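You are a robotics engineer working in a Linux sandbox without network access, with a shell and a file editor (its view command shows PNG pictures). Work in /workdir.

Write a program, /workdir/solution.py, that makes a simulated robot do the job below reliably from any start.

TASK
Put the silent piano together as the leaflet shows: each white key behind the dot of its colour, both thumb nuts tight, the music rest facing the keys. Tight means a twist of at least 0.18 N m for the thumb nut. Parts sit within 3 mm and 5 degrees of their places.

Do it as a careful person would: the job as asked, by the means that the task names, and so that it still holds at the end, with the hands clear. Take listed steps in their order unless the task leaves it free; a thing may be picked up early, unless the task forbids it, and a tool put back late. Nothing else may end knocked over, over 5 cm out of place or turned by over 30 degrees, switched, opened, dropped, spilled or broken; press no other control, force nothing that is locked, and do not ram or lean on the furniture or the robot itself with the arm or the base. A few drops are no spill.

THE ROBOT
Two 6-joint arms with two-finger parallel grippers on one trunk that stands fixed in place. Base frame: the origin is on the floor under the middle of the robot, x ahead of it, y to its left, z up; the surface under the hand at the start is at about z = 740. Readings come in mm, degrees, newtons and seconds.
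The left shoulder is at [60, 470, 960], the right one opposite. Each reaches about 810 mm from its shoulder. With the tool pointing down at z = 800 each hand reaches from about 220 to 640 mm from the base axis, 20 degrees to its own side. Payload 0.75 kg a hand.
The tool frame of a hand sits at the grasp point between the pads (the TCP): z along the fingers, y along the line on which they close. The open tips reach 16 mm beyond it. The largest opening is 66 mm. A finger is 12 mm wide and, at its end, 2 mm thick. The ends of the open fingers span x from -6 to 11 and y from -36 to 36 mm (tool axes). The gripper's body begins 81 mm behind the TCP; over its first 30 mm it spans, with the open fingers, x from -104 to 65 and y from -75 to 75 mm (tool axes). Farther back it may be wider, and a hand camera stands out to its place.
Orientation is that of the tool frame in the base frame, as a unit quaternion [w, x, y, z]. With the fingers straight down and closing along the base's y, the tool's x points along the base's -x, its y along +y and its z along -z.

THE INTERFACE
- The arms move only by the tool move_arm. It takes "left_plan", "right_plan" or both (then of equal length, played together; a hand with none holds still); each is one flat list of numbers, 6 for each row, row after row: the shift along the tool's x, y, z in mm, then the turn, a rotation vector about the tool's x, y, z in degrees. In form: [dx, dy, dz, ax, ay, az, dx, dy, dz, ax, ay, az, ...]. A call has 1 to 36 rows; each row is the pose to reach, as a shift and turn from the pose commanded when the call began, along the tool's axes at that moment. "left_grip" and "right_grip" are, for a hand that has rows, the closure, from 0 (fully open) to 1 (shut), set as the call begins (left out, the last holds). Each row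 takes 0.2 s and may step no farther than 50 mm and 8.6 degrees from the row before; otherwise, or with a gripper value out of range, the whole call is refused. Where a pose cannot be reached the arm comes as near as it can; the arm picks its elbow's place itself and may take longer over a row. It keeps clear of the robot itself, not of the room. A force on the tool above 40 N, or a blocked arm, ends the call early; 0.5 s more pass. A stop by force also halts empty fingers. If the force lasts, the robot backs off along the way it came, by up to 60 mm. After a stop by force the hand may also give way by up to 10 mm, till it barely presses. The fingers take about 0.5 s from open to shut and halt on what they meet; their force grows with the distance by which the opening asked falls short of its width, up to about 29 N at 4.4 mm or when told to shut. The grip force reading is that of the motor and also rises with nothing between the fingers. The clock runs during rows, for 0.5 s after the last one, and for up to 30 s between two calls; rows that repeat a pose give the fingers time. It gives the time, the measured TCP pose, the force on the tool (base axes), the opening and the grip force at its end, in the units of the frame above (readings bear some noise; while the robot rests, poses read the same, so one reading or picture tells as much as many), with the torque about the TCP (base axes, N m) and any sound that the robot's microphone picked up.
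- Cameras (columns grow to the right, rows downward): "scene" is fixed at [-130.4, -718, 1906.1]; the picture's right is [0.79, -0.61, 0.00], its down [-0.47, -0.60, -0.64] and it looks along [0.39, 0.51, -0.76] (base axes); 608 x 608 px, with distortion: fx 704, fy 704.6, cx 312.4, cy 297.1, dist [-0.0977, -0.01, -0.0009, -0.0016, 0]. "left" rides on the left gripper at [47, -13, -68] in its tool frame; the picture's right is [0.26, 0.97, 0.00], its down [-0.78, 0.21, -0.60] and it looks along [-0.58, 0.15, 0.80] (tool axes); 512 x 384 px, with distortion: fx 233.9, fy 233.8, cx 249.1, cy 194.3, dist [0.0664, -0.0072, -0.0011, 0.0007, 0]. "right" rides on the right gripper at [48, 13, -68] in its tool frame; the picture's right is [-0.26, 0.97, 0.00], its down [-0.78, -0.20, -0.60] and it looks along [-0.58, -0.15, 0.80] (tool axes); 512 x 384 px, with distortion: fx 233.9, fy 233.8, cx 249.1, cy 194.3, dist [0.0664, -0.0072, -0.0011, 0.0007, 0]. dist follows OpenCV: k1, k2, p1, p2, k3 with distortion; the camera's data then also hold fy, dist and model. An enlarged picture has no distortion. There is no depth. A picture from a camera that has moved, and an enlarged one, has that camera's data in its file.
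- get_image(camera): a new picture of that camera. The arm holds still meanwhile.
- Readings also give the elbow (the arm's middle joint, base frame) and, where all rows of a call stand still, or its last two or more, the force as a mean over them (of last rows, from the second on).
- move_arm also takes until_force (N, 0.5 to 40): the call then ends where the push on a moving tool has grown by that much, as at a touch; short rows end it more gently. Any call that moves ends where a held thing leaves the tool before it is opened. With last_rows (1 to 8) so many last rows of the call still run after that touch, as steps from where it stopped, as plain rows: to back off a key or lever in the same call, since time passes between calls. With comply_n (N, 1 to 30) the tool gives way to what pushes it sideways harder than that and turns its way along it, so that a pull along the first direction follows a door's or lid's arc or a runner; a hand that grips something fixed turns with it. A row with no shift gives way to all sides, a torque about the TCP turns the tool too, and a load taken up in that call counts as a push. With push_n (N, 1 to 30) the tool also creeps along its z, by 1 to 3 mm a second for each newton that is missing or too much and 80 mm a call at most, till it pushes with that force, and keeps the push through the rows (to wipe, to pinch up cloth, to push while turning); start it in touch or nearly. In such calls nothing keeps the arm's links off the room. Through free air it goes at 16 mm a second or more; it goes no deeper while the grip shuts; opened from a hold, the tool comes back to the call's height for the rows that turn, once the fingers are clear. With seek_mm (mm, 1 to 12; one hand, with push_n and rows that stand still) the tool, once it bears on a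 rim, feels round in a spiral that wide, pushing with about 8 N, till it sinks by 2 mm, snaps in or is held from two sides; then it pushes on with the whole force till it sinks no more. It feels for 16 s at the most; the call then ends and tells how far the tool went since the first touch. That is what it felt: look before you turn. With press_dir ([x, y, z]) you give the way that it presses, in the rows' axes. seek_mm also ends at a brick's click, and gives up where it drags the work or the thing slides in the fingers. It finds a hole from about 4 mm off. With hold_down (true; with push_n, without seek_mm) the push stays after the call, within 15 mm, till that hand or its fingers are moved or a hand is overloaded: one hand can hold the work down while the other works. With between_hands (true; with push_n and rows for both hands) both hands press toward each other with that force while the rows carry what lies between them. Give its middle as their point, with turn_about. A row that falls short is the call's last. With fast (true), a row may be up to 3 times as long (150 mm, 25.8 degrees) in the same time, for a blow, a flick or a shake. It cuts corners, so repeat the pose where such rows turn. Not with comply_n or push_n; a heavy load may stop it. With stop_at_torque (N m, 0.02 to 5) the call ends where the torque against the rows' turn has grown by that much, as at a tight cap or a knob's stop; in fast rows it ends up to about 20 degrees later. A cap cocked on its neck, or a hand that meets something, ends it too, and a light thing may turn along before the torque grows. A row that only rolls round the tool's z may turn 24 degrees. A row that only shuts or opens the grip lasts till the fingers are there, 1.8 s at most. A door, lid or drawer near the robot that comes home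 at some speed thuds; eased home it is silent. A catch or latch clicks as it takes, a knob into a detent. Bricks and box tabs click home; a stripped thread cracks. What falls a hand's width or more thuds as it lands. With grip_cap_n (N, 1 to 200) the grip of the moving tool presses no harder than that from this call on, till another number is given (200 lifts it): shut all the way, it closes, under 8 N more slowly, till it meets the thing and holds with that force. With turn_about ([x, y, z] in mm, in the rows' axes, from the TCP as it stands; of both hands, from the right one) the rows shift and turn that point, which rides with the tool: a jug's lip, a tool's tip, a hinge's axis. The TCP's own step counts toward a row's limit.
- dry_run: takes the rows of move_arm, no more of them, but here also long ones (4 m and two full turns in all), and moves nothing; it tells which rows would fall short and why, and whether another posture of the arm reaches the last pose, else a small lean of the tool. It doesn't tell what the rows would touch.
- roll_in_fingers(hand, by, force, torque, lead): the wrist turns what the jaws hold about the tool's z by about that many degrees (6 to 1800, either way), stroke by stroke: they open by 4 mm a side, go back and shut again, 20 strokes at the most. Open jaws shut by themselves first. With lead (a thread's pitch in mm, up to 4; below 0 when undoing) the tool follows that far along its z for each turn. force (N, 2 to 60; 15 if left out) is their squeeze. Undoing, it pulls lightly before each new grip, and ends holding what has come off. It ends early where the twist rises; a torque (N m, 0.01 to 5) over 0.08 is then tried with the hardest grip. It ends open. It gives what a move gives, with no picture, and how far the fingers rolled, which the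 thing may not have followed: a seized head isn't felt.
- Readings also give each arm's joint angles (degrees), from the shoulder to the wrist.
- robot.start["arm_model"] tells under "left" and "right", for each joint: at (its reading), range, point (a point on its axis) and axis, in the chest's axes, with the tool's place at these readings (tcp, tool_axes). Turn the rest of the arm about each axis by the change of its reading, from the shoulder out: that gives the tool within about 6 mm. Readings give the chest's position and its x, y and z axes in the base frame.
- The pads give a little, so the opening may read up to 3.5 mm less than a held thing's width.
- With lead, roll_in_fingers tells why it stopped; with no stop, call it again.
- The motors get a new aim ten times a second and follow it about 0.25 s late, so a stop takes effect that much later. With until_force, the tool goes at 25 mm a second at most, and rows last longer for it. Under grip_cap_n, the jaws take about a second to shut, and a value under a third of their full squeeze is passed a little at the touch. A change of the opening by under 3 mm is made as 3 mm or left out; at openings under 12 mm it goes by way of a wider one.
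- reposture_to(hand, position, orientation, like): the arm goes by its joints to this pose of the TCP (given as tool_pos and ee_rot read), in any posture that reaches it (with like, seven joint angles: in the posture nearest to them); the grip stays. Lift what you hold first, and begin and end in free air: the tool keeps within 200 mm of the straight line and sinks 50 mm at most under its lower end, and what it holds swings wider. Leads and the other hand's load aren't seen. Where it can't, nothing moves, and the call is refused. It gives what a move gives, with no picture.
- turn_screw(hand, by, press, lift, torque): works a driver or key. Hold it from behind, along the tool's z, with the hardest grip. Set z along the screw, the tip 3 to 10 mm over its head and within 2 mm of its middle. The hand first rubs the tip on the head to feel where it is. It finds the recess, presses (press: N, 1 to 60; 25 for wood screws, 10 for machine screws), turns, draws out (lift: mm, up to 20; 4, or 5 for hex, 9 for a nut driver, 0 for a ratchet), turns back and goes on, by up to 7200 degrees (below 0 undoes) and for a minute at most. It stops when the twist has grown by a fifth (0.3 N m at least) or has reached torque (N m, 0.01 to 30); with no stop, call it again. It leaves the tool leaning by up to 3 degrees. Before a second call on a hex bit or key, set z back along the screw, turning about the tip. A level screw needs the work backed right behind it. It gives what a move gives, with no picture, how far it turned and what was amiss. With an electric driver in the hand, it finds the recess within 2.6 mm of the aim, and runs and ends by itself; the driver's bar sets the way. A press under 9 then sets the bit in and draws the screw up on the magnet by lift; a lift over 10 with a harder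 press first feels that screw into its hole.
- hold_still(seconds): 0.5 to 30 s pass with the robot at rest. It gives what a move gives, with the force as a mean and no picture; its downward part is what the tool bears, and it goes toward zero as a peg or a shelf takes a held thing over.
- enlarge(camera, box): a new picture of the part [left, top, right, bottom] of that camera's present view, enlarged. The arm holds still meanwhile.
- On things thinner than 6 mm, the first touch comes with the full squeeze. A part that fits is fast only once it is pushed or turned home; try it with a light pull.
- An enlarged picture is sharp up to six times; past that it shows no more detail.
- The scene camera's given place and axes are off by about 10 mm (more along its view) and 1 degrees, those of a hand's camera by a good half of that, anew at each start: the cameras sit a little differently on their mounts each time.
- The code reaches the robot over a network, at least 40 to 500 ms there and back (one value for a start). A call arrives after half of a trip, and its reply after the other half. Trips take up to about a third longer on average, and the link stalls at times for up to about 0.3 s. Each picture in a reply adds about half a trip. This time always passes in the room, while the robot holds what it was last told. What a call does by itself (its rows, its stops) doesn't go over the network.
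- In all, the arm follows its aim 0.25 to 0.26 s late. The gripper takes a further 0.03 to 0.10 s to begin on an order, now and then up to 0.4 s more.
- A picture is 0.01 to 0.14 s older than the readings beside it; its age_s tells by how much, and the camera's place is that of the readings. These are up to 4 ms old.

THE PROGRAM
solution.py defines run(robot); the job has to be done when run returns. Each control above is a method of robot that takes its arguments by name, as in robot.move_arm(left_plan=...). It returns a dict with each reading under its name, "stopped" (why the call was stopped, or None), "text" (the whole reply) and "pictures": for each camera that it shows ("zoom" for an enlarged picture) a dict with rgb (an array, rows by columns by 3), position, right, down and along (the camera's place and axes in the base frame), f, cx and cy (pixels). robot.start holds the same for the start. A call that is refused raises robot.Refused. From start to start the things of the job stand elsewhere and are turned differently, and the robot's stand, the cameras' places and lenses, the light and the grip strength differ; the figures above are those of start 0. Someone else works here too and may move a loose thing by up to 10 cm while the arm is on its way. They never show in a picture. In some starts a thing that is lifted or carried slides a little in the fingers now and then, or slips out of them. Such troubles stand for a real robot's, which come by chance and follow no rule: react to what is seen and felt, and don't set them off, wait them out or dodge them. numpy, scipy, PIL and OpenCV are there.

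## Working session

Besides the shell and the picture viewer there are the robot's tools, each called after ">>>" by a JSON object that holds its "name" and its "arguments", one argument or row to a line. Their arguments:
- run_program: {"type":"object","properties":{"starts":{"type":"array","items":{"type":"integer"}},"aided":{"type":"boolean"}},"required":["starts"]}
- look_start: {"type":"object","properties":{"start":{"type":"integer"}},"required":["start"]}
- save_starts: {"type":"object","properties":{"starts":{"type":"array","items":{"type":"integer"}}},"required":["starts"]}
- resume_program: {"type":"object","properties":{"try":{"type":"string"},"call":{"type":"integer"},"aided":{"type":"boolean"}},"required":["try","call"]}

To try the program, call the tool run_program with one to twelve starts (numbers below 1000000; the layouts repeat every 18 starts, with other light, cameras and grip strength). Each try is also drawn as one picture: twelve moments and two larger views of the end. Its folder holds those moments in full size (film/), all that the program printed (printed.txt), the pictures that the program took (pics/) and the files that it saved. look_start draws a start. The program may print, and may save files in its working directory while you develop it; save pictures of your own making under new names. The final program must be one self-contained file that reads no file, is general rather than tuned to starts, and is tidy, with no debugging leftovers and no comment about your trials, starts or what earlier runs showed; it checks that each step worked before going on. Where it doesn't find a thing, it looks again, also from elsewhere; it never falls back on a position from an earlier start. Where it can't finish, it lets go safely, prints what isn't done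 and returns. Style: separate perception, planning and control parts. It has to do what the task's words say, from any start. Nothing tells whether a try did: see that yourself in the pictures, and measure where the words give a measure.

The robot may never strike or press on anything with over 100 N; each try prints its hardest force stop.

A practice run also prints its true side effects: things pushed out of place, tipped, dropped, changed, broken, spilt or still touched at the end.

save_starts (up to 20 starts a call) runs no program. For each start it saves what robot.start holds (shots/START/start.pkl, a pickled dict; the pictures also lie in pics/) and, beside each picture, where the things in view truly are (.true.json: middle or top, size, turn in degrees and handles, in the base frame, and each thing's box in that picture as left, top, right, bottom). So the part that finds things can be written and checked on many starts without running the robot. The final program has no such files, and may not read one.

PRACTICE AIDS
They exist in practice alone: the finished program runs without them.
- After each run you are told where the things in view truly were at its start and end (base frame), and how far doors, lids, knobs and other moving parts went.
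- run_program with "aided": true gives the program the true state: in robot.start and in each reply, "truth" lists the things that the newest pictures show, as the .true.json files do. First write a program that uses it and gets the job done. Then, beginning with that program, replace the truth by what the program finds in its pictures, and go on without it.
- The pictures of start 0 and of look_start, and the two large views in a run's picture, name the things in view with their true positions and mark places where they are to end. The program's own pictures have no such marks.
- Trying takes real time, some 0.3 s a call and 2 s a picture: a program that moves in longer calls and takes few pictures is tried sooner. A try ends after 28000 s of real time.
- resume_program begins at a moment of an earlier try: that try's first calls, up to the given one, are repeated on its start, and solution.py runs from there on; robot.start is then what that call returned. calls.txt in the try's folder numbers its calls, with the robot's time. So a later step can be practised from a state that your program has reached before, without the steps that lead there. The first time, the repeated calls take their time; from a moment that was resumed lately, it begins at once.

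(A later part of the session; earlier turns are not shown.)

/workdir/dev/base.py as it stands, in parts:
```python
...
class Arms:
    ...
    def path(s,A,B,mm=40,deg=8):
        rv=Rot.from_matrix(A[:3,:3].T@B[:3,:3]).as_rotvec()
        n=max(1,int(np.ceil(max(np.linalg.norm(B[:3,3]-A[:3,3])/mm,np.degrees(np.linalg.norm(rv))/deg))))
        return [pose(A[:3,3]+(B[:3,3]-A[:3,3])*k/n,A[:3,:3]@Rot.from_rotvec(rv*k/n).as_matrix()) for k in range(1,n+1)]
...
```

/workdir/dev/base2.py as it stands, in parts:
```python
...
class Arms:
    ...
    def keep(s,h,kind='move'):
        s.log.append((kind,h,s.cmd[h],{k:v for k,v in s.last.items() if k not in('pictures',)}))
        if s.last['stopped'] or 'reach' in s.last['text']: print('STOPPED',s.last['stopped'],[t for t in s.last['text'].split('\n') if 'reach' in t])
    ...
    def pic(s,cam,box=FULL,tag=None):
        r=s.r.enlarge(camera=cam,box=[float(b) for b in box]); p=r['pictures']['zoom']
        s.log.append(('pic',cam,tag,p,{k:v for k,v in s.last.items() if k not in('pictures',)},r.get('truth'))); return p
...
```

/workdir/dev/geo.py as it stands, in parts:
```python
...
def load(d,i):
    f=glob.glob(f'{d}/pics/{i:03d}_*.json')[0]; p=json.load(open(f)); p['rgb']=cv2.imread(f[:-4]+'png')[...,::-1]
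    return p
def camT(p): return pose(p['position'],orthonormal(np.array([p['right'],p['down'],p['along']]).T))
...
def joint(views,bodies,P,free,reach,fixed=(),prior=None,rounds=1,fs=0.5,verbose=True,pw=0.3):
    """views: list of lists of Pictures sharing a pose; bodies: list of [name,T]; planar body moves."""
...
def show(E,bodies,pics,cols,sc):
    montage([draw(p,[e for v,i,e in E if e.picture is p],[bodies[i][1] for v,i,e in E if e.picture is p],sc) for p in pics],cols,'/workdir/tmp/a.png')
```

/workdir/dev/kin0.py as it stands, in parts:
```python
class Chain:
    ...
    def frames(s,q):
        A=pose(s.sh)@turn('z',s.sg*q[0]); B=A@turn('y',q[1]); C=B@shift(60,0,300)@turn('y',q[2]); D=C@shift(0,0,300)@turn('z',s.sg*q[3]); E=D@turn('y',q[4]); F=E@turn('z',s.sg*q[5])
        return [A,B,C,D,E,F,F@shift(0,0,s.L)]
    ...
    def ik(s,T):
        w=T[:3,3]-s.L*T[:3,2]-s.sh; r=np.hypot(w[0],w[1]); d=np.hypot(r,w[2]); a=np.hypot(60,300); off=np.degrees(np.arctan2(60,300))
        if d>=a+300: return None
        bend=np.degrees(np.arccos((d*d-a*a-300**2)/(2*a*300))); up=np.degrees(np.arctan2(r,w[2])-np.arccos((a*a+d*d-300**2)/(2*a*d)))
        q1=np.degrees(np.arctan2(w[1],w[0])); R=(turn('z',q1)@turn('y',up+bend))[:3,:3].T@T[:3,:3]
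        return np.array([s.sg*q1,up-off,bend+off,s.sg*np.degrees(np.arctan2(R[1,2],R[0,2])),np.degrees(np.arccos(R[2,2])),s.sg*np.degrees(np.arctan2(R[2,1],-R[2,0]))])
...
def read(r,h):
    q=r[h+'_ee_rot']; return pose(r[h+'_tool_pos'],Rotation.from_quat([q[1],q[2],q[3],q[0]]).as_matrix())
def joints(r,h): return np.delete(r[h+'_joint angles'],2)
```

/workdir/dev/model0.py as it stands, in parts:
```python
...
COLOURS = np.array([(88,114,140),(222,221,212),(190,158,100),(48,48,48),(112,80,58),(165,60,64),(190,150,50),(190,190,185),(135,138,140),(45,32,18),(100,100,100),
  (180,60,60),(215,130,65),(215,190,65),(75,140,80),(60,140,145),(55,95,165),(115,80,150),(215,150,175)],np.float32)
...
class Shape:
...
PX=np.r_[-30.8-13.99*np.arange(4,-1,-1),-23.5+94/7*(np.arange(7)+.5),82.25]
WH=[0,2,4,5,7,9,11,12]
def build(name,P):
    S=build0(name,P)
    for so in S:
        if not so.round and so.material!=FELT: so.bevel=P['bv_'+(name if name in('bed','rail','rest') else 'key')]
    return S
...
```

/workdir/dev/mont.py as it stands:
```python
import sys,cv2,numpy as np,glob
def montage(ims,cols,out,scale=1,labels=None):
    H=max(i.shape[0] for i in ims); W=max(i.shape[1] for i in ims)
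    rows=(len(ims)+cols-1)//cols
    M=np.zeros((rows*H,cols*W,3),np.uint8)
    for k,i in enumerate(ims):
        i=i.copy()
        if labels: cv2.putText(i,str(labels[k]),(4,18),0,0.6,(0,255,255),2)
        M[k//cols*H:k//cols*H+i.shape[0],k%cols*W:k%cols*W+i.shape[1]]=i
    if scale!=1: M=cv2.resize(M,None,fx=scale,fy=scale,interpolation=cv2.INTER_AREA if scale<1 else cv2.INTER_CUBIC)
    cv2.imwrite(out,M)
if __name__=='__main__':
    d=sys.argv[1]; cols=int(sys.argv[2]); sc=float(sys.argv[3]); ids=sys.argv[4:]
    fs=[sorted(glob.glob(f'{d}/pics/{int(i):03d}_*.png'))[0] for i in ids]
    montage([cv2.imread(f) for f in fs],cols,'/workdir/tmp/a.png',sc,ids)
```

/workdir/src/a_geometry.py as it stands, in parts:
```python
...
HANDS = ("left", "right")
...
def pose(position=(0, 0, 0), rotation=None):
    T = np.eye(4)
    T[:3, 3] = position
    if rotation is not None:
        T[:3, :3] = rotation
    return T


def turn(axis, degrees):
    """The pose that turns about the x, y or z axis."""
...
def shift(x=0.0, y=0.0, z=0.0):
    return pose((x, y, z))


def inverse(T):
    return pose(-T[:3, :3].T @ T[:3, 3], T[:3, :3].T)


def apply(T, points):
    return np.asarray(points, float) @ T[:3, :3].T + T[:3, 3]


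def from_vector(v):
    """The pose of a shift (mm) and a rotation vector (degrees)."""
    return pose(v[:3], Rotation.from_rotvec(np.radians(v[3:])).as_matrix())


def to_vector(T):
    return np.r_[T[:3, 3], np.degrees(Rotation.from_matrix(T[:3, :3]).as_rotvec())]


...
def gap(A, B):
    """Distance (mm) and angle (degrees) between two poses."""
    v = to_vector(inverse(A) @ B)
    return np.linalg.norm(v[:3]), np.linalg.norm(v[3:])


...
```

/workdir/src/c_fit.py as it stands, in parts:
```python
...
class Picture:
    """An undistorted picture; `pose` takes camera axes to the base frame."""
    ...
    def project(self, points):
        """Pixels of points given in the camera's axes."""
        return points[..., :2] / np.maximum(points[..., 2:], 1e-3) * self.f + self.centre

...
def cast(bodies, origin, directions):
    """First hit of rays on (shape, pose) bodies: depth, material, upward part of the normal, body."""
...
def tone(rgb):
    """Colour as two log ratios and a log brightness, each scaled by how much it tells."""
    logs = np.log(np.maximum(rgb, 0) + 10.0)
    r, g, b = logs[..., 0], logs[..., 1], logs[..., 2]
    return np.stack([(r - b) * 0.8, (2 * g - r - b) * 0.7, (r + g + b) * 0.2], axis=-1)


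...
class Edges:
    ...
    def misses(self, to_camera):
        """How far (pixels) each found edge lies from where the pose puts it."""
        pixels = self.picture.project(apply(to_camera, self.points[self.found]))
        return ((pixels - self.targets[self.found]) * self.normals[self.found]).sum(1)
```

```bash
cd /workdir && rm tmp/J.pkl && cat > dev/coarse0.py <<'E'
def spots_of(shape,step=6):
    lo,hi=shape.middle-shape.extent,shape.middle+shape.extent
    g=np.stack(np.meshgrid(np.arange(lo[0]-10+1.7,hi[0]+10,step),np.arange(lo[1]-10+1.7,hi[1]+10,step)),-1).reshape(-1,2)
    o=np.array([0,0,1e5]); d=np.c_[g,np.full(len(g),-1e5)]; dep,m,up,ow=cast([(shape,np.eye(4))],o,d/1e5)
    z=np.where(np.isfinite(dep),1e5-dep,0); k=(m<=BRASS)
    return np.c_[g,z][k],m[k]
def odds(pic):
    t=tone(pic.smooth); ref=tone(COLOURS[:BRASS]*.85); d=np.stack([np.linalg.norm(t-r,axis=2) for r in ref])
    s=np.sort(d,0); o=np.clip((np.where(d==s[0],s[1],s[0])-d)/.15,-1,1).astype(np.float32); o[:,pic.blind]=0
    return np.concatenate([o,o[WOOD:WOOD+1]])
def align(pic,Pw,M,n=(3000,1000,600)):
    O=odds(pic); rng=np.random.default_rng(0); C=pic.pose
    w=np.array([1.,1,1,1,1,2,1])[M]
    for blur,sd,cnt in zip((5,2.5,1),(3.5,1,.4),n):
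        Ob=np.stack([cv2.GaussianBlur(o,(0,0),blur) for o in O]); Ob[:,[0,-1]]=0; Ob[:,:,[0,-1]]=0
        def score(C):
            uv=np.clip(np.round(pic.project(apply(inverse(C),Pw))),0,[511,383]).astype(int); return (Ob[M,uv[:,1],uv[:,0]]*w).sum()
        best=score(C)
        for k in range(cnt):
            piv=rng.choice([0,200]); C2=C@shift(0,0,piv)@from_vector(rng.normal(size=6)*sd*np.array([1,1,2,1,1,1])*rng.random()**2)@shift(0,0,-piv); 
            g=gap(C2,pic.pose)
            if g[0]>30 or g[1]>10: continue
            s=score(C2)
            if s>best: best,C=s,C2
    return C
NAMES='red orange yellow green teal blue purple pink'.split()
def true_bodies(truth):
    bodies=[]
    for t in truth:
        n=t['name'].split()[0]; T=shift(t['centre'][0],t['centre'][1],740)@turn('z',t['yaw'])
        if n in NAMES: i=NAMES.index(n); bodies.append([i,T@shift(-((i-3.5)*23.5-PX[WH[i]]),14.5)])
        elif n=='black': bodies.append(['black',T@shift(0,-10)])
        elif n=='music': bodies.append(['rest',T])
        elif t['name']=='key rail': bodies.append(['rail',T])
        elif t['name']=='key bed': bodies.insert(0,['bed',T])
    return bodies
E
cat > tmp/t8.py <<'E'
exec(open('/workdir/dev/geo.py').read()); exec(open('/workdir/dev/kin0.py').read()); exec(open('/workdir/dev/coarse0.py').read())
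import time
run=sys.argv[1]
P=pickle.load(open('tmp/P2.pkl','rb'))
log,st=pickle.load(open(run+'/log.pkl','rb')); pics=[l for l in log if l[0]=='pic']
bodies=true_bodies(st['truth']); bodies=[b for b in bodies if b[0]!='rest']
shapes={k:Shape(build(k,P)) for k in set(b[0] for b in bodies)}
S=[spots_of(shapes[b[0]],9) for b in bodies]; Pw=np.concatenate([apply(b[1],s[0]) for b,s in zip(bodies,S)]); M=np.concatenate([s[1] for s in S])
views=[];meta=[]
for h in HANDS:
    cal=[l for l in pics if l[1]==h and l[2][0]=='cal']
    stack=np.stack([l[3]['rgb'].max(2) for l in cal]); blind=cv2.dilate((np.percentile(stack,85,axis=0)<95).astype(np.uint8),np.ones((7,7)))>0
    cv2.imwrite(f'tmp/blind_{h}.png',blind*255)
    for l in cal:
        p=Picture(l[3],camT(l[3]),blind); t0=time.time(); p.pose=align(p,Pw,M); views.append([p]); meta.append((h,camT(l[3]),l[4]))
for r in (5,3,2,1.5): E=joint(views,bodies,P,[],r,fixed=[0])
for v,m in zip(views,meta): print(m[0],to_vector(inverse(m[1])@v[0].pose))
show(E,bodies,[v[0] for v in views[::2]],5,.75)
pickle.dump((views,bodies,meta),open('tmp/cal_%s.pkl'%run[-1],'wb'))
E
time python3 tmp/t8.py runs/007_start0
```

```text
44004 of 57396 med 0.311 
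49541 of 56841 med 0.281 
47465 of 56795 med 0.268 
45248 of 56812 med 0.253 
left [ 1.32  3.31  5.13 -0.34  1.39 -2.56]
left [ 2.07  2.89  3.19 -0.3   1.42 -2.54]
left [ 2.12  2.35  3.74 -0.44  1.52 -2.52]
left [ 3.14  2.31  2.64 -0.29  1.38 -2.61]
left [ 2.65  2.39  3.5  -0.31  1.52 -2.64]
left [ 1.78  2.7   3.33 -0.44  1.5  -2.69]
left [ 1.35  4.1   4.25 -0.06  1.49 -2.5 ]
left [ 2.71  2.44  3.47 -0.35  1.44 -2.57]
left [ 1.17  1.85  4.33 -0.48  1.29 -2.56]
left [ 1.5   2.49  2.95 -0.47  1.41 -2.72]
left [ 1.59  1.87  4.34 -0.54  1.44 -2.53]
left [ 3.34  1.63  2.01 -0.6   1.3  -2.81]
left [ 2.99  2.28  2.33 -0.39  1.28 -2.82]
left [ 1.31  1.72  2.12 -0.38  1.26 -2.9 ]
left [ 0.12 22.13 12.59  5.49  1.94 -1.47]
left [ 2.29 -0.73  2.38 -0.27  1.24 -2.52]
left [ 3.49 -1.57  2.74 -0.46  1.28 -2.42]
left [ 2.3   1.29  1.34 -0.15  1.27 -2.66]
left [ 2.62  0.71  2.07 -0.13  1.43 -2.55]
left [ 1.35  0.55  1.49 -0.16  1.38 -2.62]
right [ 3.24  8.02  0.14  0.79 -2.83  0.66]
right [ 2.57  8.68  0.78  0.86 -2.7   0.57]
right [ 2.1  10.9  -0.66  0.74 -2.98  1.14]
right [ 3.4   9.46  0.44  0.36 -3.24  1.  ]
right [ 4.36  8.42 -0.22 -0.16 -3.18  0.73]
right [ 5.14  9.17  3.17 -0.21 -2.93  0.27]
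right [ 4.95  8.33  1.03 -0.71 -3.17  0.87]
right [ 5.53  8.08  1.16 -1.19 -2.97  0.75]
right [ 2.46  5.21 -0.77 -1.18 -2.87  1.1 ]
right [-16.06  27.05   7.23   4.35   2.15   1.94]
right [ 6.24  7.05  2.98 -1.25 -2.84  0.57]
right [ 5.66  7.42  1.58 -1.37 -2.83  0.78]
right [ 6.1   7.07  1.85 -1.73 -2.48  0.86]
right [ 6.65  6.14  1.78 -1.95 -2.21  1.1 ]
right [ 7.96  7.15  3.88 -1.96 -2.17  1.21]
right [ 7.19  3.56  0.59 -2.15 -0.88  1.95]
right [ 5.39  3.9  -0.68 -2.01 -0.63  2.34]
right [ 2.6   4.84  1.53 -1.64 -0.04  2.38]
right [-0.2   2.95 -1.5   0.33  0.47  2.71]
right [ 2.96  8.91 -2.19  1.57 -1.24  2.28][ WARN:0@0.648] global loadsave.cpp:1063 imwrite_ Unsupported depth image for selected encoder is fallbacked to CV_8U.

real	1m24.530s
user	1m28.681s
sys	0m1.942s
```

View /workdir/tmp/a.png

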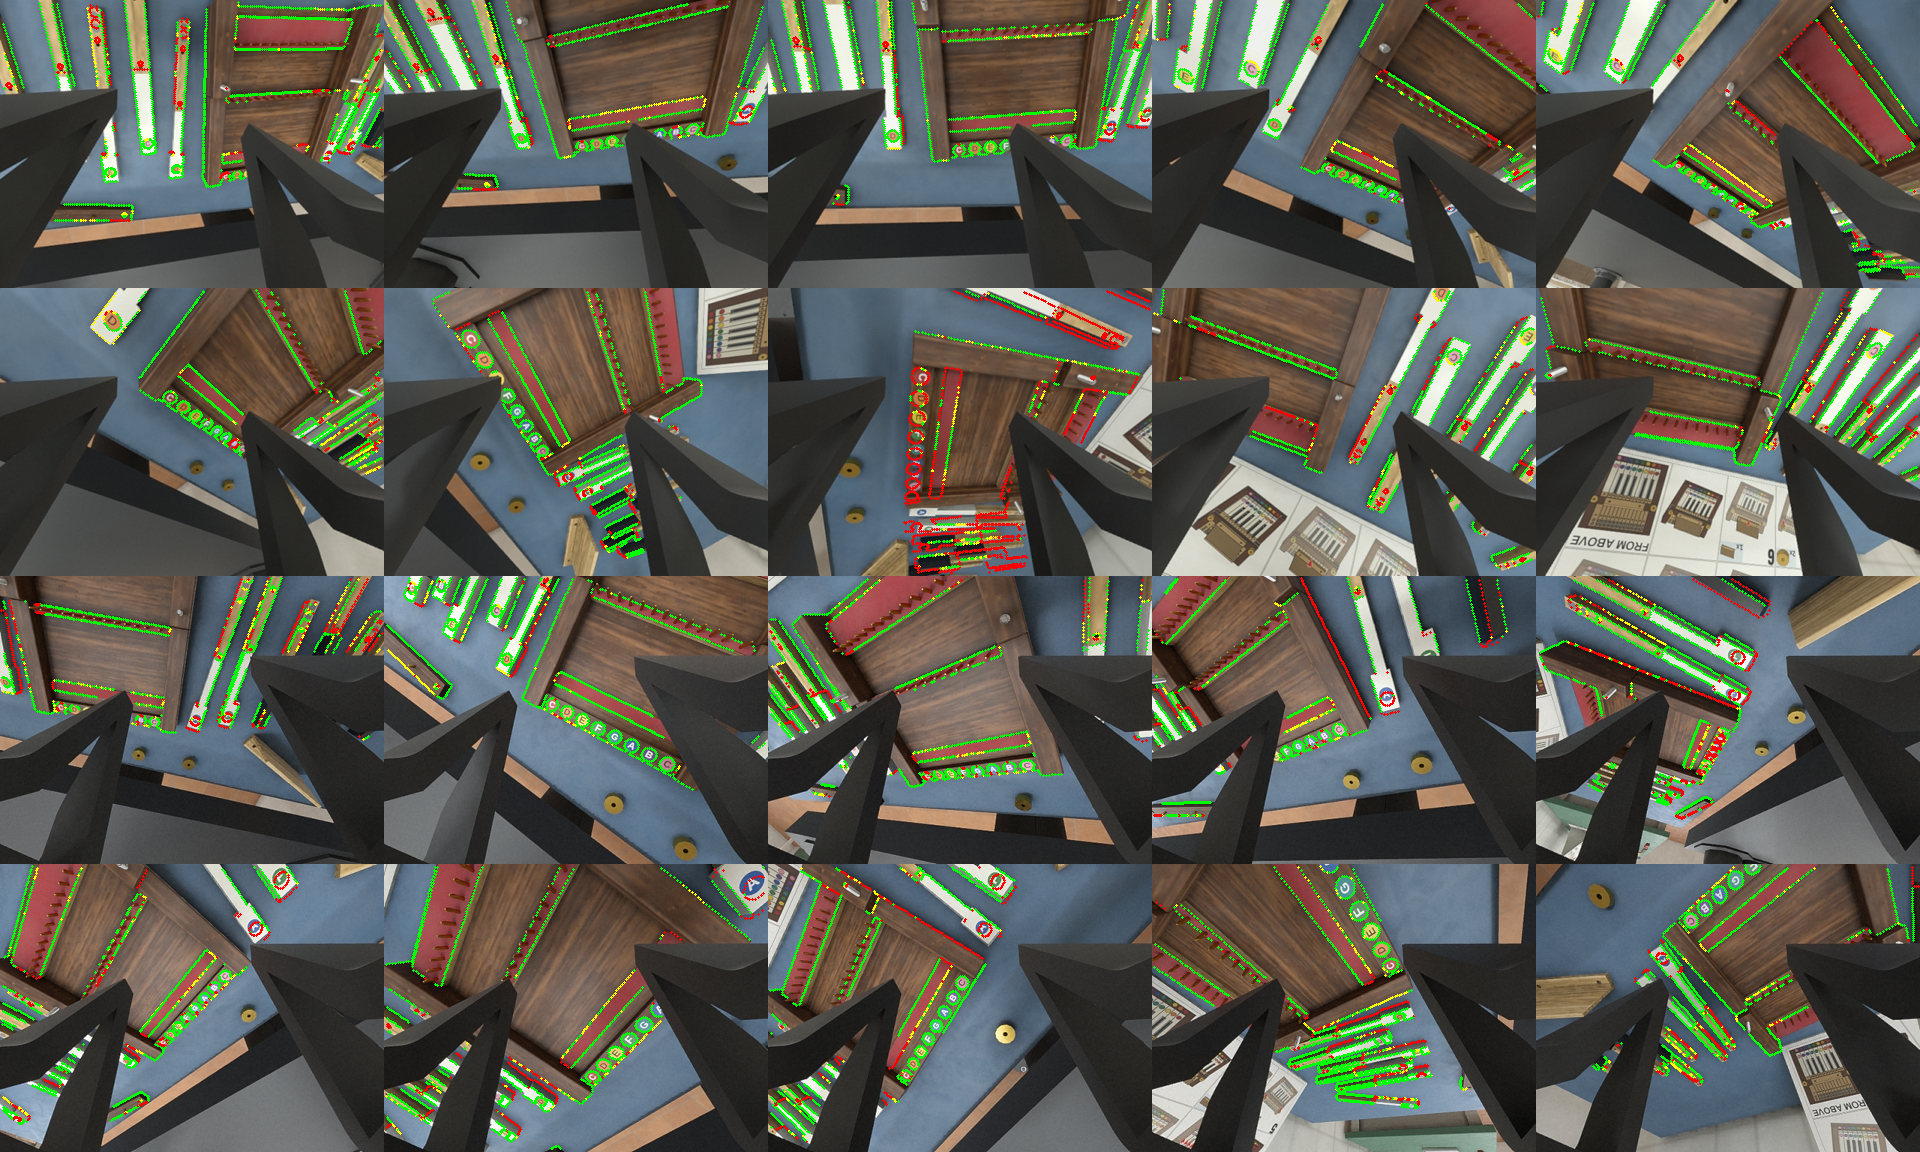

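```bash
cd /workdir && python3 tmp/t8.py runs/007_start7 2>/dev/null | tail -41 | head -41 | awk 'NR%2==0' && cat > tmp/t9.py <<'E'
exec(open('/workdir/dev/geo.py').read()); exec(open('/workdir/dev/kin0.py').read()); exec(open('/workdir/dev/coarse0.py').read())
P=pickle.load(open('tmp/P2.pkl','rb'))
views,bodies,meta=pickle.load(open('tmp/cal_0.pkl','rb'))
ok=[i for i in range(40) if i not in(14,29)]; views=[views[i] for i in ok]; meta=[meta[i] for i in ok]
free='wi yf yr zb ystep zf zc zrail bw bw2 ry0 ry1 zback fy0 fy1 zfelt sy zs ydot xs ys zst kf head ivory kw0 kw1 kw2 hw hd l1 l2 ld kdy kd bf bb bkw btw bsl kr rhx px bv_key'.split()
for r in (4,3,2,1.5): E=joint(views,bodies,P,free,r,fixed=[0],verbose=r<2)
pickle.dump(P,open('tmp/P3.pkl','wb')); pickle.dump((views,bodies,meta),open('tmp/cal_0b.pkl','wb'))
E
python3 tmp/t9.py
```

```text
left [-4.05  7.85  3.28  1.15  2.92 -1.07]
left [-4.4   6.82  4.42  0.46  3.08 -1.16]
left [-4.83  7.77  4.46  0.33  3.08 -0.94]
left [-5.53  6.26  5.41  0.09  3.09 -1.23]
left [-4.9   5.62  4.85 -0.38  2.97 -1.19]
left [-4.25  5.27  5.5  -0.97  2.22 -1.47]
left [-3.73  4.42  5.26 -1.14  1.97 -1.4 ]
left [-4.    3.91  3.31 -1.02  1.53 -1.54]
left [-5.24  5.36  4.91 -0.95  1.35 -2.18]
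left [-3.9   7.39  2.71  1.78  2.1  -1.73]
right [-2.94  7.13  1.05  1.62 -1.38 -1.86]
right [-1.51  7.1   0.34  1.64 -1.59 -1.3 ]
right [ 0.78  5.76  0.58  1.4  -1.79 -1.16]
right [-1.76  7.91  2.69  0.54 -1.55 -1.82]
right [ 0.88  7.93  3.75  0.24 -1.79 -1.75]
right [ 1.27  7.56  3.98  0.24 -1.93 -1.71]
right [ 2.81  7.94  4.65 -0.57 -1.56 -1.93]
right [ 3.12  9.38  5.16 -0.73 -1.43 -1.28]
right [ 0.78 21.8  18.03  4.05  0.72 -1.82]
right [ 3.44 -0.59  0.71 -0.46  2.33  0.82]
40056 of 45931 med 0.157 wi=95.59(0.1) yf=-139.81(0.8) yr=140.54(0.8) zb=10.57(0.1) ystep=27.02(0.8) zf=31.39(0.1) zc=42.94(0.1) zrail=23.55(0.1) bw=5.14(0.8) bw2=5.23(0.8) ry0=88.07(0.8) ry1=126.21(0.8) zback=23.51(0.1) fy0=-101.90(0.8) fy1=-83.84(0.8) zfelt=14.34(0.1) sy=-116.88(0.8) zs=22.09(0.1) ydot=-128.27(0.8) xs=108.99(0.2) ys=43.09(0.8) zst=64.94(0.3) kf=-133.93(0.1) head=-86.82(0.1) ivory=-7.98(0.1) kw0=13.62(0.1) kw1=12.63(0.1) kw2=22.58(0.1) hw=22.33(0.1) hd=3.91(0.1) l1=91.04(0.1) l2=103.07(0.1) ld=8.58(0.1) kdy=-113.84(0.1) kd=16.56(0.1) bf=-84.57(0.2) bb=-8.14(0.2) bkw=13.13(0.1) btw=9.67(0.2) bsl=-81.86(0.4) kr=111.07(0.1) rhx=106.80(0.4) px=48.00(3.3) bv_key=0.47(0.1)
```

```bash
cd /workdir && cat > tmp/t10.py <<'E'
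exec(open('/workdir/dev/geo.py').read()); exec(open('/workdir/dev/kin0.py').read()); exec(open('/workdir/dev/coarse0.py').read())
import os
P=pickle.load(open('tmp/P3.pkl','rb'))
if not os.path.exists('tmp/obs.pkl'):
    out={}
    for f in('0b','7'):
        views,bodies,meta=pickle.load(open(f'tmp/cal_{f}.pkl','rb'))
        if f=='7':
            ok=[i for i in range(40) if np.linalg.norm(to_vector(inverse(meta[i][1])@views[i][0].pose)[:3])<16]; views=[views[i] for i in ok]; meta=[meta[i] for i in ok]
            for r in (4,2,1.5): E=joint(views,bodies,P,[],r,fixed=[0])
        else: E=joint(views,bodies,P,[],1.5,fixed=[0])
        obs=[]
        for v,(ps,m) in enumerate(zip(views,meta)):
            C=ps[0].pose; H=np.zeros((6,6))
            for vv,i,e in E:
                if vv!=v: continue
                T=bodies[i][1]; r=e.misses(inverse(C)@T); J=np.stack([(e.misses(inverse(C@from_vector(np.eye(6)[k]*.01))@T)-r)/.01 for k in range(6)],1); w=1/(1+(r/.5)**2); H+=J.T@(J*w[:,None])
            obs.append((m[0],m[1],read(m[2],m[0]),joints(m[2],m[0]),C,H))
        out[f]=obs
    pickle.dump(out,open('tmp/obs.pkl','wb'))
out=pickle.load(open('tmp/obs.pkl','rb'))
def torques(ch,q):
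    F=ch.frames(q); com=[(1,F[1]@[30,0,200,1],.8),(2,F[2]@[0,0,130,1],.55),(4,F[4]@[0,0,30,1],.3),(5,F[5]@[-10,0,100,1],.6)]
    ax=[F[0][:3,2]*ch.sg,F[1][:3,1],F[2][:3,1],F[3][:3,2]*ch.sg,F[4][:3,1],F[5][:3,2]*ch.sg]
    return np.array([sum(np.cross(c[:3]-F[j][:3,3],[0,0,-9.8e-3*m])@ax[j] for k,c,m in com if k>=j) for j in range(6)])
for f,obs in out.items():
  for h in HANDS:
    ob=[o for o in obs if o[0]==h]; ch=Chain(h); M=inverse(ob[0][2])@ob[0][1]
    qs=[ch.ik(o[1]@inverse(M)) for o in ob]; tq=[torques(ch,q) for q in qs]
    def model(x,q,t):
        q=q+x[:6]+x[12:18]*t+x[30:36]*np.radians(q-[30,0,80,0,70,0]); F=ch.frames(q); T=F[-1].copy()
        T[:3,3]+=x[24]*F[1][:3,2]+x[25]*F[2][:3,2]
        S=pose(ch.sh); return S@from_vector(x[18:24])@inverse(S)@T@M@from_vector(x[6:12])
    for name,sd in (('cam',[0]*6+[6]*3+[2]*3+[0]*24),('+off',[2]*6+[6]*3+[2]*3+[0]*24),('+base',[2]*6+[6]*3+[2]*3+[0]*6+[1,1,1,.0,.0,.4]+[0]*12),('+comp',[2]*6+[6]*3+[2]*3+[0,1,1,1,1,0]+[1,1,1,0,0,.4]+[0]*12),('+len',[2]*6+[6]*3+[2]*3+[0,1,1,1,1,0]+[3,3,3,1,1,.4]+[2,2]+[0]*10),('+gain',[2]*6+[6]*3+[2]*3+[0,1,1,1,1,0]+[1,1,1,0,0,.4]+[0]*6+[1]*6)):
        sd=np.array(sd,float)
        def errs(x): return [to_vector(inverse(o[4])@model(x,q,t)) for o,q,t in zip(ob,qs,tq)]
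        L=[np.linalg.cholesky(np.linalg.inv(np.linalg.inv(o[5])*4+np.diag([.2,.2,.2,.03,.03,.03])**2)).T for o in ob]
        s=least_squares(lambda y:np.r_[np.concatenate([l@e for l,e in zip(L,errs(y*sd))]),y],np.zeros(36),loss='soft_l1')
        x=s.x*sd; e=np.array([to_vector(shift(0,0,-170)@from_vector(v)@shift(0,0,170)) for v in errs(x)])
        print(f,h,name,'%.0f'%s.cost,np.median(np.abs(e),0),x[sd>0] if name in('+comp','+gain','+len') else '')
E
python3 tmp/t10.py
```

```text
47237 of 53489 med 0.183 
51397 of 57603 med 0.212 
51814 of 57775 med 0.2 
50353 of 57775 med 0.189 
0b left cam 222 [0.62 0.29 0.53 0.2  0.11 0.1 ] 
0b left +off 113 [0.69 0.22 0.4  0.11 0.06 0.06] 
0b left +base 99 [0.47 0.2  0.39 0.16 0.1  0.07] 
0b left +comp 95 [0.32 0.18 0.32 0.14 0.07 0.06] [-0.21 -0.21  0.54  0.08  0.46  1.11  3.52 -0.01  4.12 -0.46  0.55 -1.47  0.02 -0.28  0.51  0.13 -2.81 -1.71 -0.26  0.01]
0b left +len 14 [0.08 0.11 0.09 0.04 0.02 0.01] [-0.35 -0.65 -0.14 -0.19  0.52  1.07  3.44  1.27  2.89 -0.34  0.56 -1.39  0.01 -0.05 -0.03 -0.05 -2.98 -3.15 -1.35  0.06  0.77  0.01 -0.06 -0.19]
0b left +gain 89 [0.34 0.2  0.22 0.14 0.06 0.05] [-0.18  1.02 -1.31  0.11  0.38  1.11  3.52  0.02  4.25 -0.47  0.54 -1.48 -0.25  0.3   0.98 -0.02 -2.77 -1.42  0.37  0.01 -0.04  1.38  0.23  0.26  0.15 -0.  ]
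0b right cam 1164 [2.29 1.59 0.89 0.55 0.57 0.35] 
0b right +off 166 [0.75 0.38 0.55 0.09 0.06 0.08] 
0b right +base 18 [0.11 0.08 0.12 0.02 0.03 0.01] 
0b right +comp 18 [0.1  0.08 0.14 0.02 0.03 0.02] [ 0.25  0.15 -0.25  0.96 -1.71  1.31  2.15  6.34 -0.21 -0.27 -0.62  0.74 -0.01  0.05 -0.05 -0.08 -0.72 -6.34  0.03  0.01]
0b right +len 12 [0.1  0.07 0.11 0.02 0.03 0.01] [ 0.25  0.2  -0.1   0.96 -1.72  1.31  2.15  6.5  -0.47 -0.27 -0.62  0.75 -0.01 -0.   -0.02 -0.06 -0.29 -5.77  0.17 -0.   -0.    0.01 -0.44 -0.54]
0b right +gain 17 [0.11 0.06 0.09 0.02 0.03 0.02] [ 0.28  0.24 -0.1   0.96 -1.76  1.31  2.16  6.47 -0.46 -0.27 -0.62  0.75 -0.01  0.   -0.02 -0.15 -0.7  -6.38  0.14  0.01 -0.07 -0.08 -0.08  0.02 -0.05 -0.  ]
7 left cam 865 [1.62 1.69 0.99 0.41 0.45 0.38] 
7 left +off 108 [0.47 0.29 0.39 0.07 0.06 0.04] 
7 left +base 72 [0.33 0.22 0.3  0.08 0.1  0.04] 
7 left +comp 66 [0.34 0.2  0.29 0.06 0.11 0.03] [-0.31 -0.18  0.72  1.07 -0.83  1.06 -2.49  5.1   4.75  0.31  0.76 -0.38  0.   -0.25  0.28  0.14 -2.93  0.77 -0.63  0.01]
7 left +len 17 [0.16 0.14 0.08 0.03 0.03 0.01] [-0.43 -0.42  0.07  0.86 -0.84  0.99 -2.31  5.97  3.71  0.39  0.74 -0.34 -0.   -0.05 -0.16 -0.12 -3.35 -0.28 -0.8  -0.03  0.59  0.02  0.04 -0.15]
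7 left +gain 64 [0.34 0.26 0.25 0.06 0.09 0.03] [-0.31  0.01  0.54  1.09 -0.85  1.05 -2.53  5.28  4.54  0.29  0.75 -0.37 -0.01 -0.21  1.04  0.1  -3.18  0.95 -0.29  0.01 -0.06  0.12  0.08  0.48  0.05 -0.01]
7 right cam 1229 [1.9  3.42 1.31 1.07 0.17 0.27] 
7 right +off 103 [0.52 0.43 0.42 0.11 0.08 0.06] 
7 right +base 24 [0.11 0.15 0.17 0.02 0.05 0.01] 
7 right +comp 22 [0.09 0.14 0.2  0.02 0.05 0.02] [-0.15 -0.13 -0.29  1.46 -1.87 -0.57  1.41  3.75  1.59  0.47  0.34 -0.64 -0.    0.09 -0.19 -0.3  -4.96 -1.43 -1.49 -0.01]
7 right +len 14 [0.09 0.16 0.14 0.02 0.03 0.02] [-0.17  0.2  -0.35  1.42 -1.87 -0.59  1.35  3.82  1.46  0.47  0.35 -0.64 -0.01  0.07 -0.08 -0.28 -5.03 -1.24 -1.41  0.16 -0.05 -0.01  0.07 -0.55]
7 right +gain 20 [0.08 0.14 0.2  0.02 0.04 0.02] [-0.13  0.23 -0.46  1.46 -1.94 -0.58  1.4   3.76  1.47  0.46  0.34 -0.64 -0.05  0.12 -0.22 -0.17 -5.25 -1.73 -0.89 -0.01 -0.08  0.2   0.04 -0.01  0.07 -0.01]
```

```bash
cd /workdir && cat > tmp/t11.py <<'E'
exec(open('/workdir/dev/geo.py').read()); exec(open('/workdir/dev/kin0.py').read())
src=open('tmp/t10.py').read(); exec(src[src.index('def torques'):src.index('for f,obs in out.items():\n  for')])
import matplotlib; matplotlib.use('Agg'); import matplotlib.pyplot as plt
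fig,ax=plt.subplots(4,6,figsize=(19,11)); row=0
for run in('runs/007_start0','runs/007_start7'):
    log,st=pickle.load(open(run+'/log.pkl','rb'))
    for h in HANDS:
        ch=Chain(h); prev=ch.ik(read(st,h)); D=[];M=inverse(read(st,h))@camT(st['pictures'][h])
        for n,l in enumerate(log):
            if l[0]=='pic' or l[1]!=h: continue
            qc=ch.ik(l[2]); qr=ch.ik(read(l[3],h)); qj=joints(l[3],h)
            qp=ch.ik(camT(log[n+1][3])@inverse(M)) if n+1<len(log) and log[n+1][0]=='pic' and log[n+1][1]==h else qr*np.nan
            if np.abs(qc-prev).max()>1: D.append((qc-prev,qr-qc,qp-qc,torques(ch,qc),qj-qr,l[0]=='anchor'))
            prev=qc
        d,e,ep,t,j,a=map(np.array,zip(*D)); print(h,'joint-ik',j.mean(0),j.std(0))
        for k in range(6):
            ax[row,k].scatter(t[:,k] if k in(1,2,3,4) else d[:,k],e[:,k],c=np.where(d[:,k]>0,'r','b'),s=np.clip(np.abs(d[:,k])*3,3,40)); ax[row,k].scatter(t[:,k] if k in(1,2,3,4) else d[:,k],ep[:,k],c='k',marker='+',s=10); ax[row,k].grid()
        row+=1
plt.tight_layout(); plt.savefig('tmp/a.png',dpi=90)
E
python3 tmp/t11.py
```

```text
Traceback (most recent call last):
  File "/workdir/tmp/t11.py", line 3, in <module>
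    import matplotlib; matplotlib.use('Agg'); import matplotlib.pyplot as plt
    ^^^^^^^^^^^^^^^^^
ModuleNotFoundError: No module named 'matplotlib'
```

View /workdir/tmp/a.png

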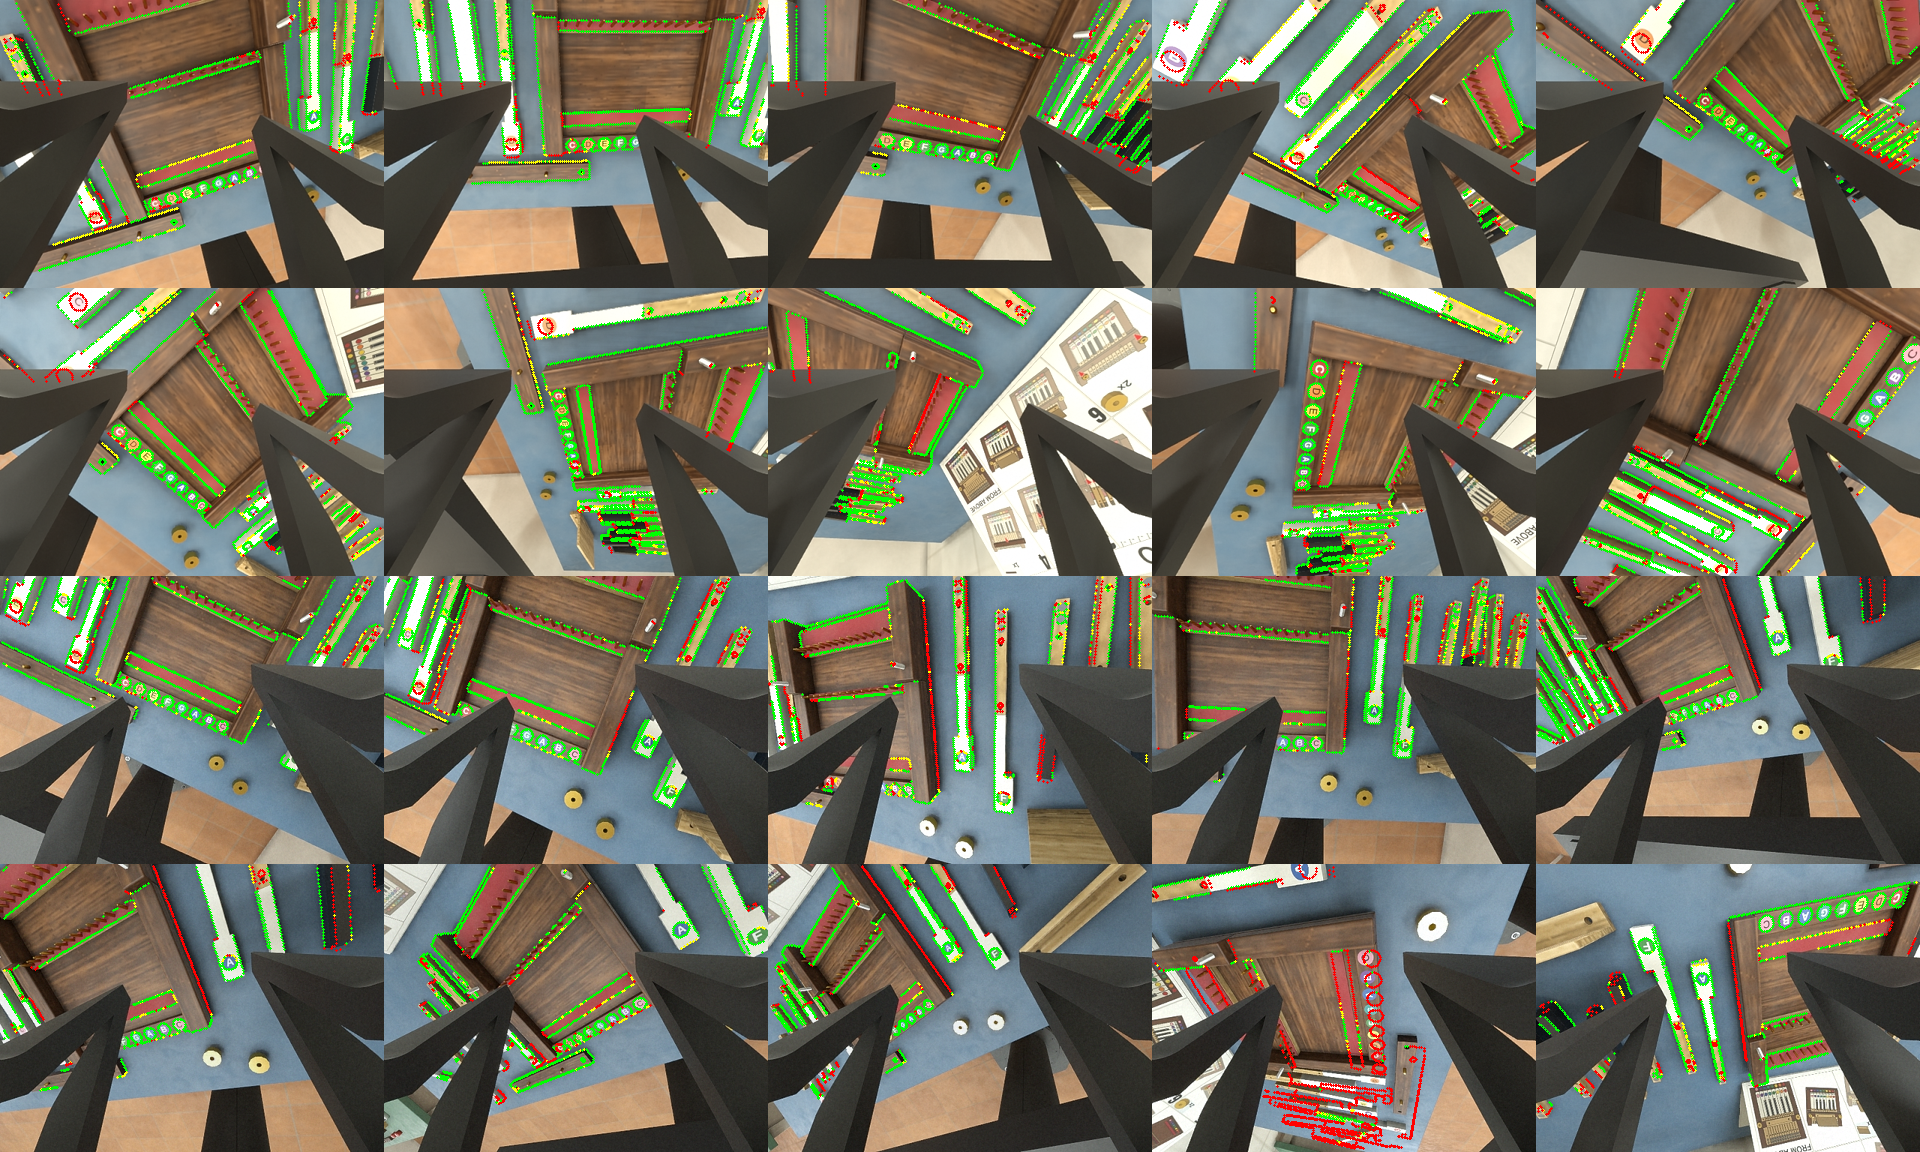

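```bash
cd /workdir && cat > dev/plot.py <<'E'
import cv2,numpy as np
def scatter(x,y,c=None,title='',size=(300,260),line=False):
    W,H=size; im=np.full((H,W,3),255,np.uint8); x=np.asarray(x,float); y=np.asarray(y,float); k=np.isfinite(x+y)
    lo=np.array([x[k].min(),y[k].min()]); hi=np.array([x[k].max(),y[k].max()])+1e-6; pad=(hi-lo)*.07; lo-=pad; hi+=pad
    f=lambda a,b:(int((a-lo[0])/(hi[0]-lo[0])*(W-40)+40),int(H-20-(b-lo[1])/(hi[1]-lo[1])*(H-35)))
    for ax in(0,1):
        st=10**np.floor(np.log10(hi[ax]-lo[ax])); st=st/5 if (hi[ax]-lo[ax])/st<2 else st/2 if (hi[ax]-lo[ax])/st<4 else st
        for v in np.arange(np.ceil(lo[ax]/st),hi[ax]/st)*st:
            a,b=((v,lo[1]),(v,hi[1])) if ax==0 else((lo[0],v),(hi[0],v)); cv2.line(im,f(*a),f(*b),(215,215,215)); p=f(*a); cv2.putText(im,'%.3g'%v,(p[0]-8,H-6) if ax==0 else(0,p[1]+4),0,.35,(0,0,0))
    for i in np.nonzero(k)[0]:
        cv2.circle(im,f(x[i],y[i]),2,tuple(int(v) for v in c[i]) if c is not None else(0,0,0),-1)
        if line and i and k[i-1]: cv2.line(im,f(x[i-1],y[i-1]),f(x[i],y[i]),(0,0,0))
    cv2.putText(im,title,(45,12),0,.45,(0,0,0)); return im
E
python3 - <<'E'
s=open('/workdir/tmp/t11.py').read()
s=s.replace("import matplotlib; matplotlib.use('Agg'); import matplotlib.pyplot as plt\nfig,ax=plt.subplots(4,6,figsize=(19,11)); row=0","from plot import scatter\nims=[];row=0")
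i=s.index("            ax[row,k].scatter"); s=s[:i]+"""            x=t[:,k] if k in(1,2,3,4) else d[:,k]; c=np.where(d[:,k,None]>0,(0,0,255),(255,0,0)); c[np.abs(d[:,k])<3]=(0,200,0)
            ims.append(scatter(np.r_[x,x],np.r_[e[:,k],ep[:,k]],np.r_[c,c*0+150],h+' q%d'%(k+1)))
montage(ims,6,'tmp/a.png')
"""
open('/workdir/tmp/t11.py','w').write(s)
E
python3 tmp/t11.py
```

```text
left joint-ik [-0.    0.08 -0.1  -0.01  0.02 -0.04] [0.04 0.05 0.07 0.07 0.09 0.07]
right joint-ik [ 0.01  0.09 -0.14 -0.04  0.01 -0.03] [0.04 0.06 0.09 0.06 0.1  0.08]
left joint-ik [-0.    0.1  -0.1  -0.01 -0.   -0.05] [0.04 0.06 0.11 0.08 0.1  0.08]
right joint-ik [ 0.01  0.08 -0.09 -0.04 -0.01 -0.03] [0.04 0.07 0.09 0.06 0.1  0.08]
```

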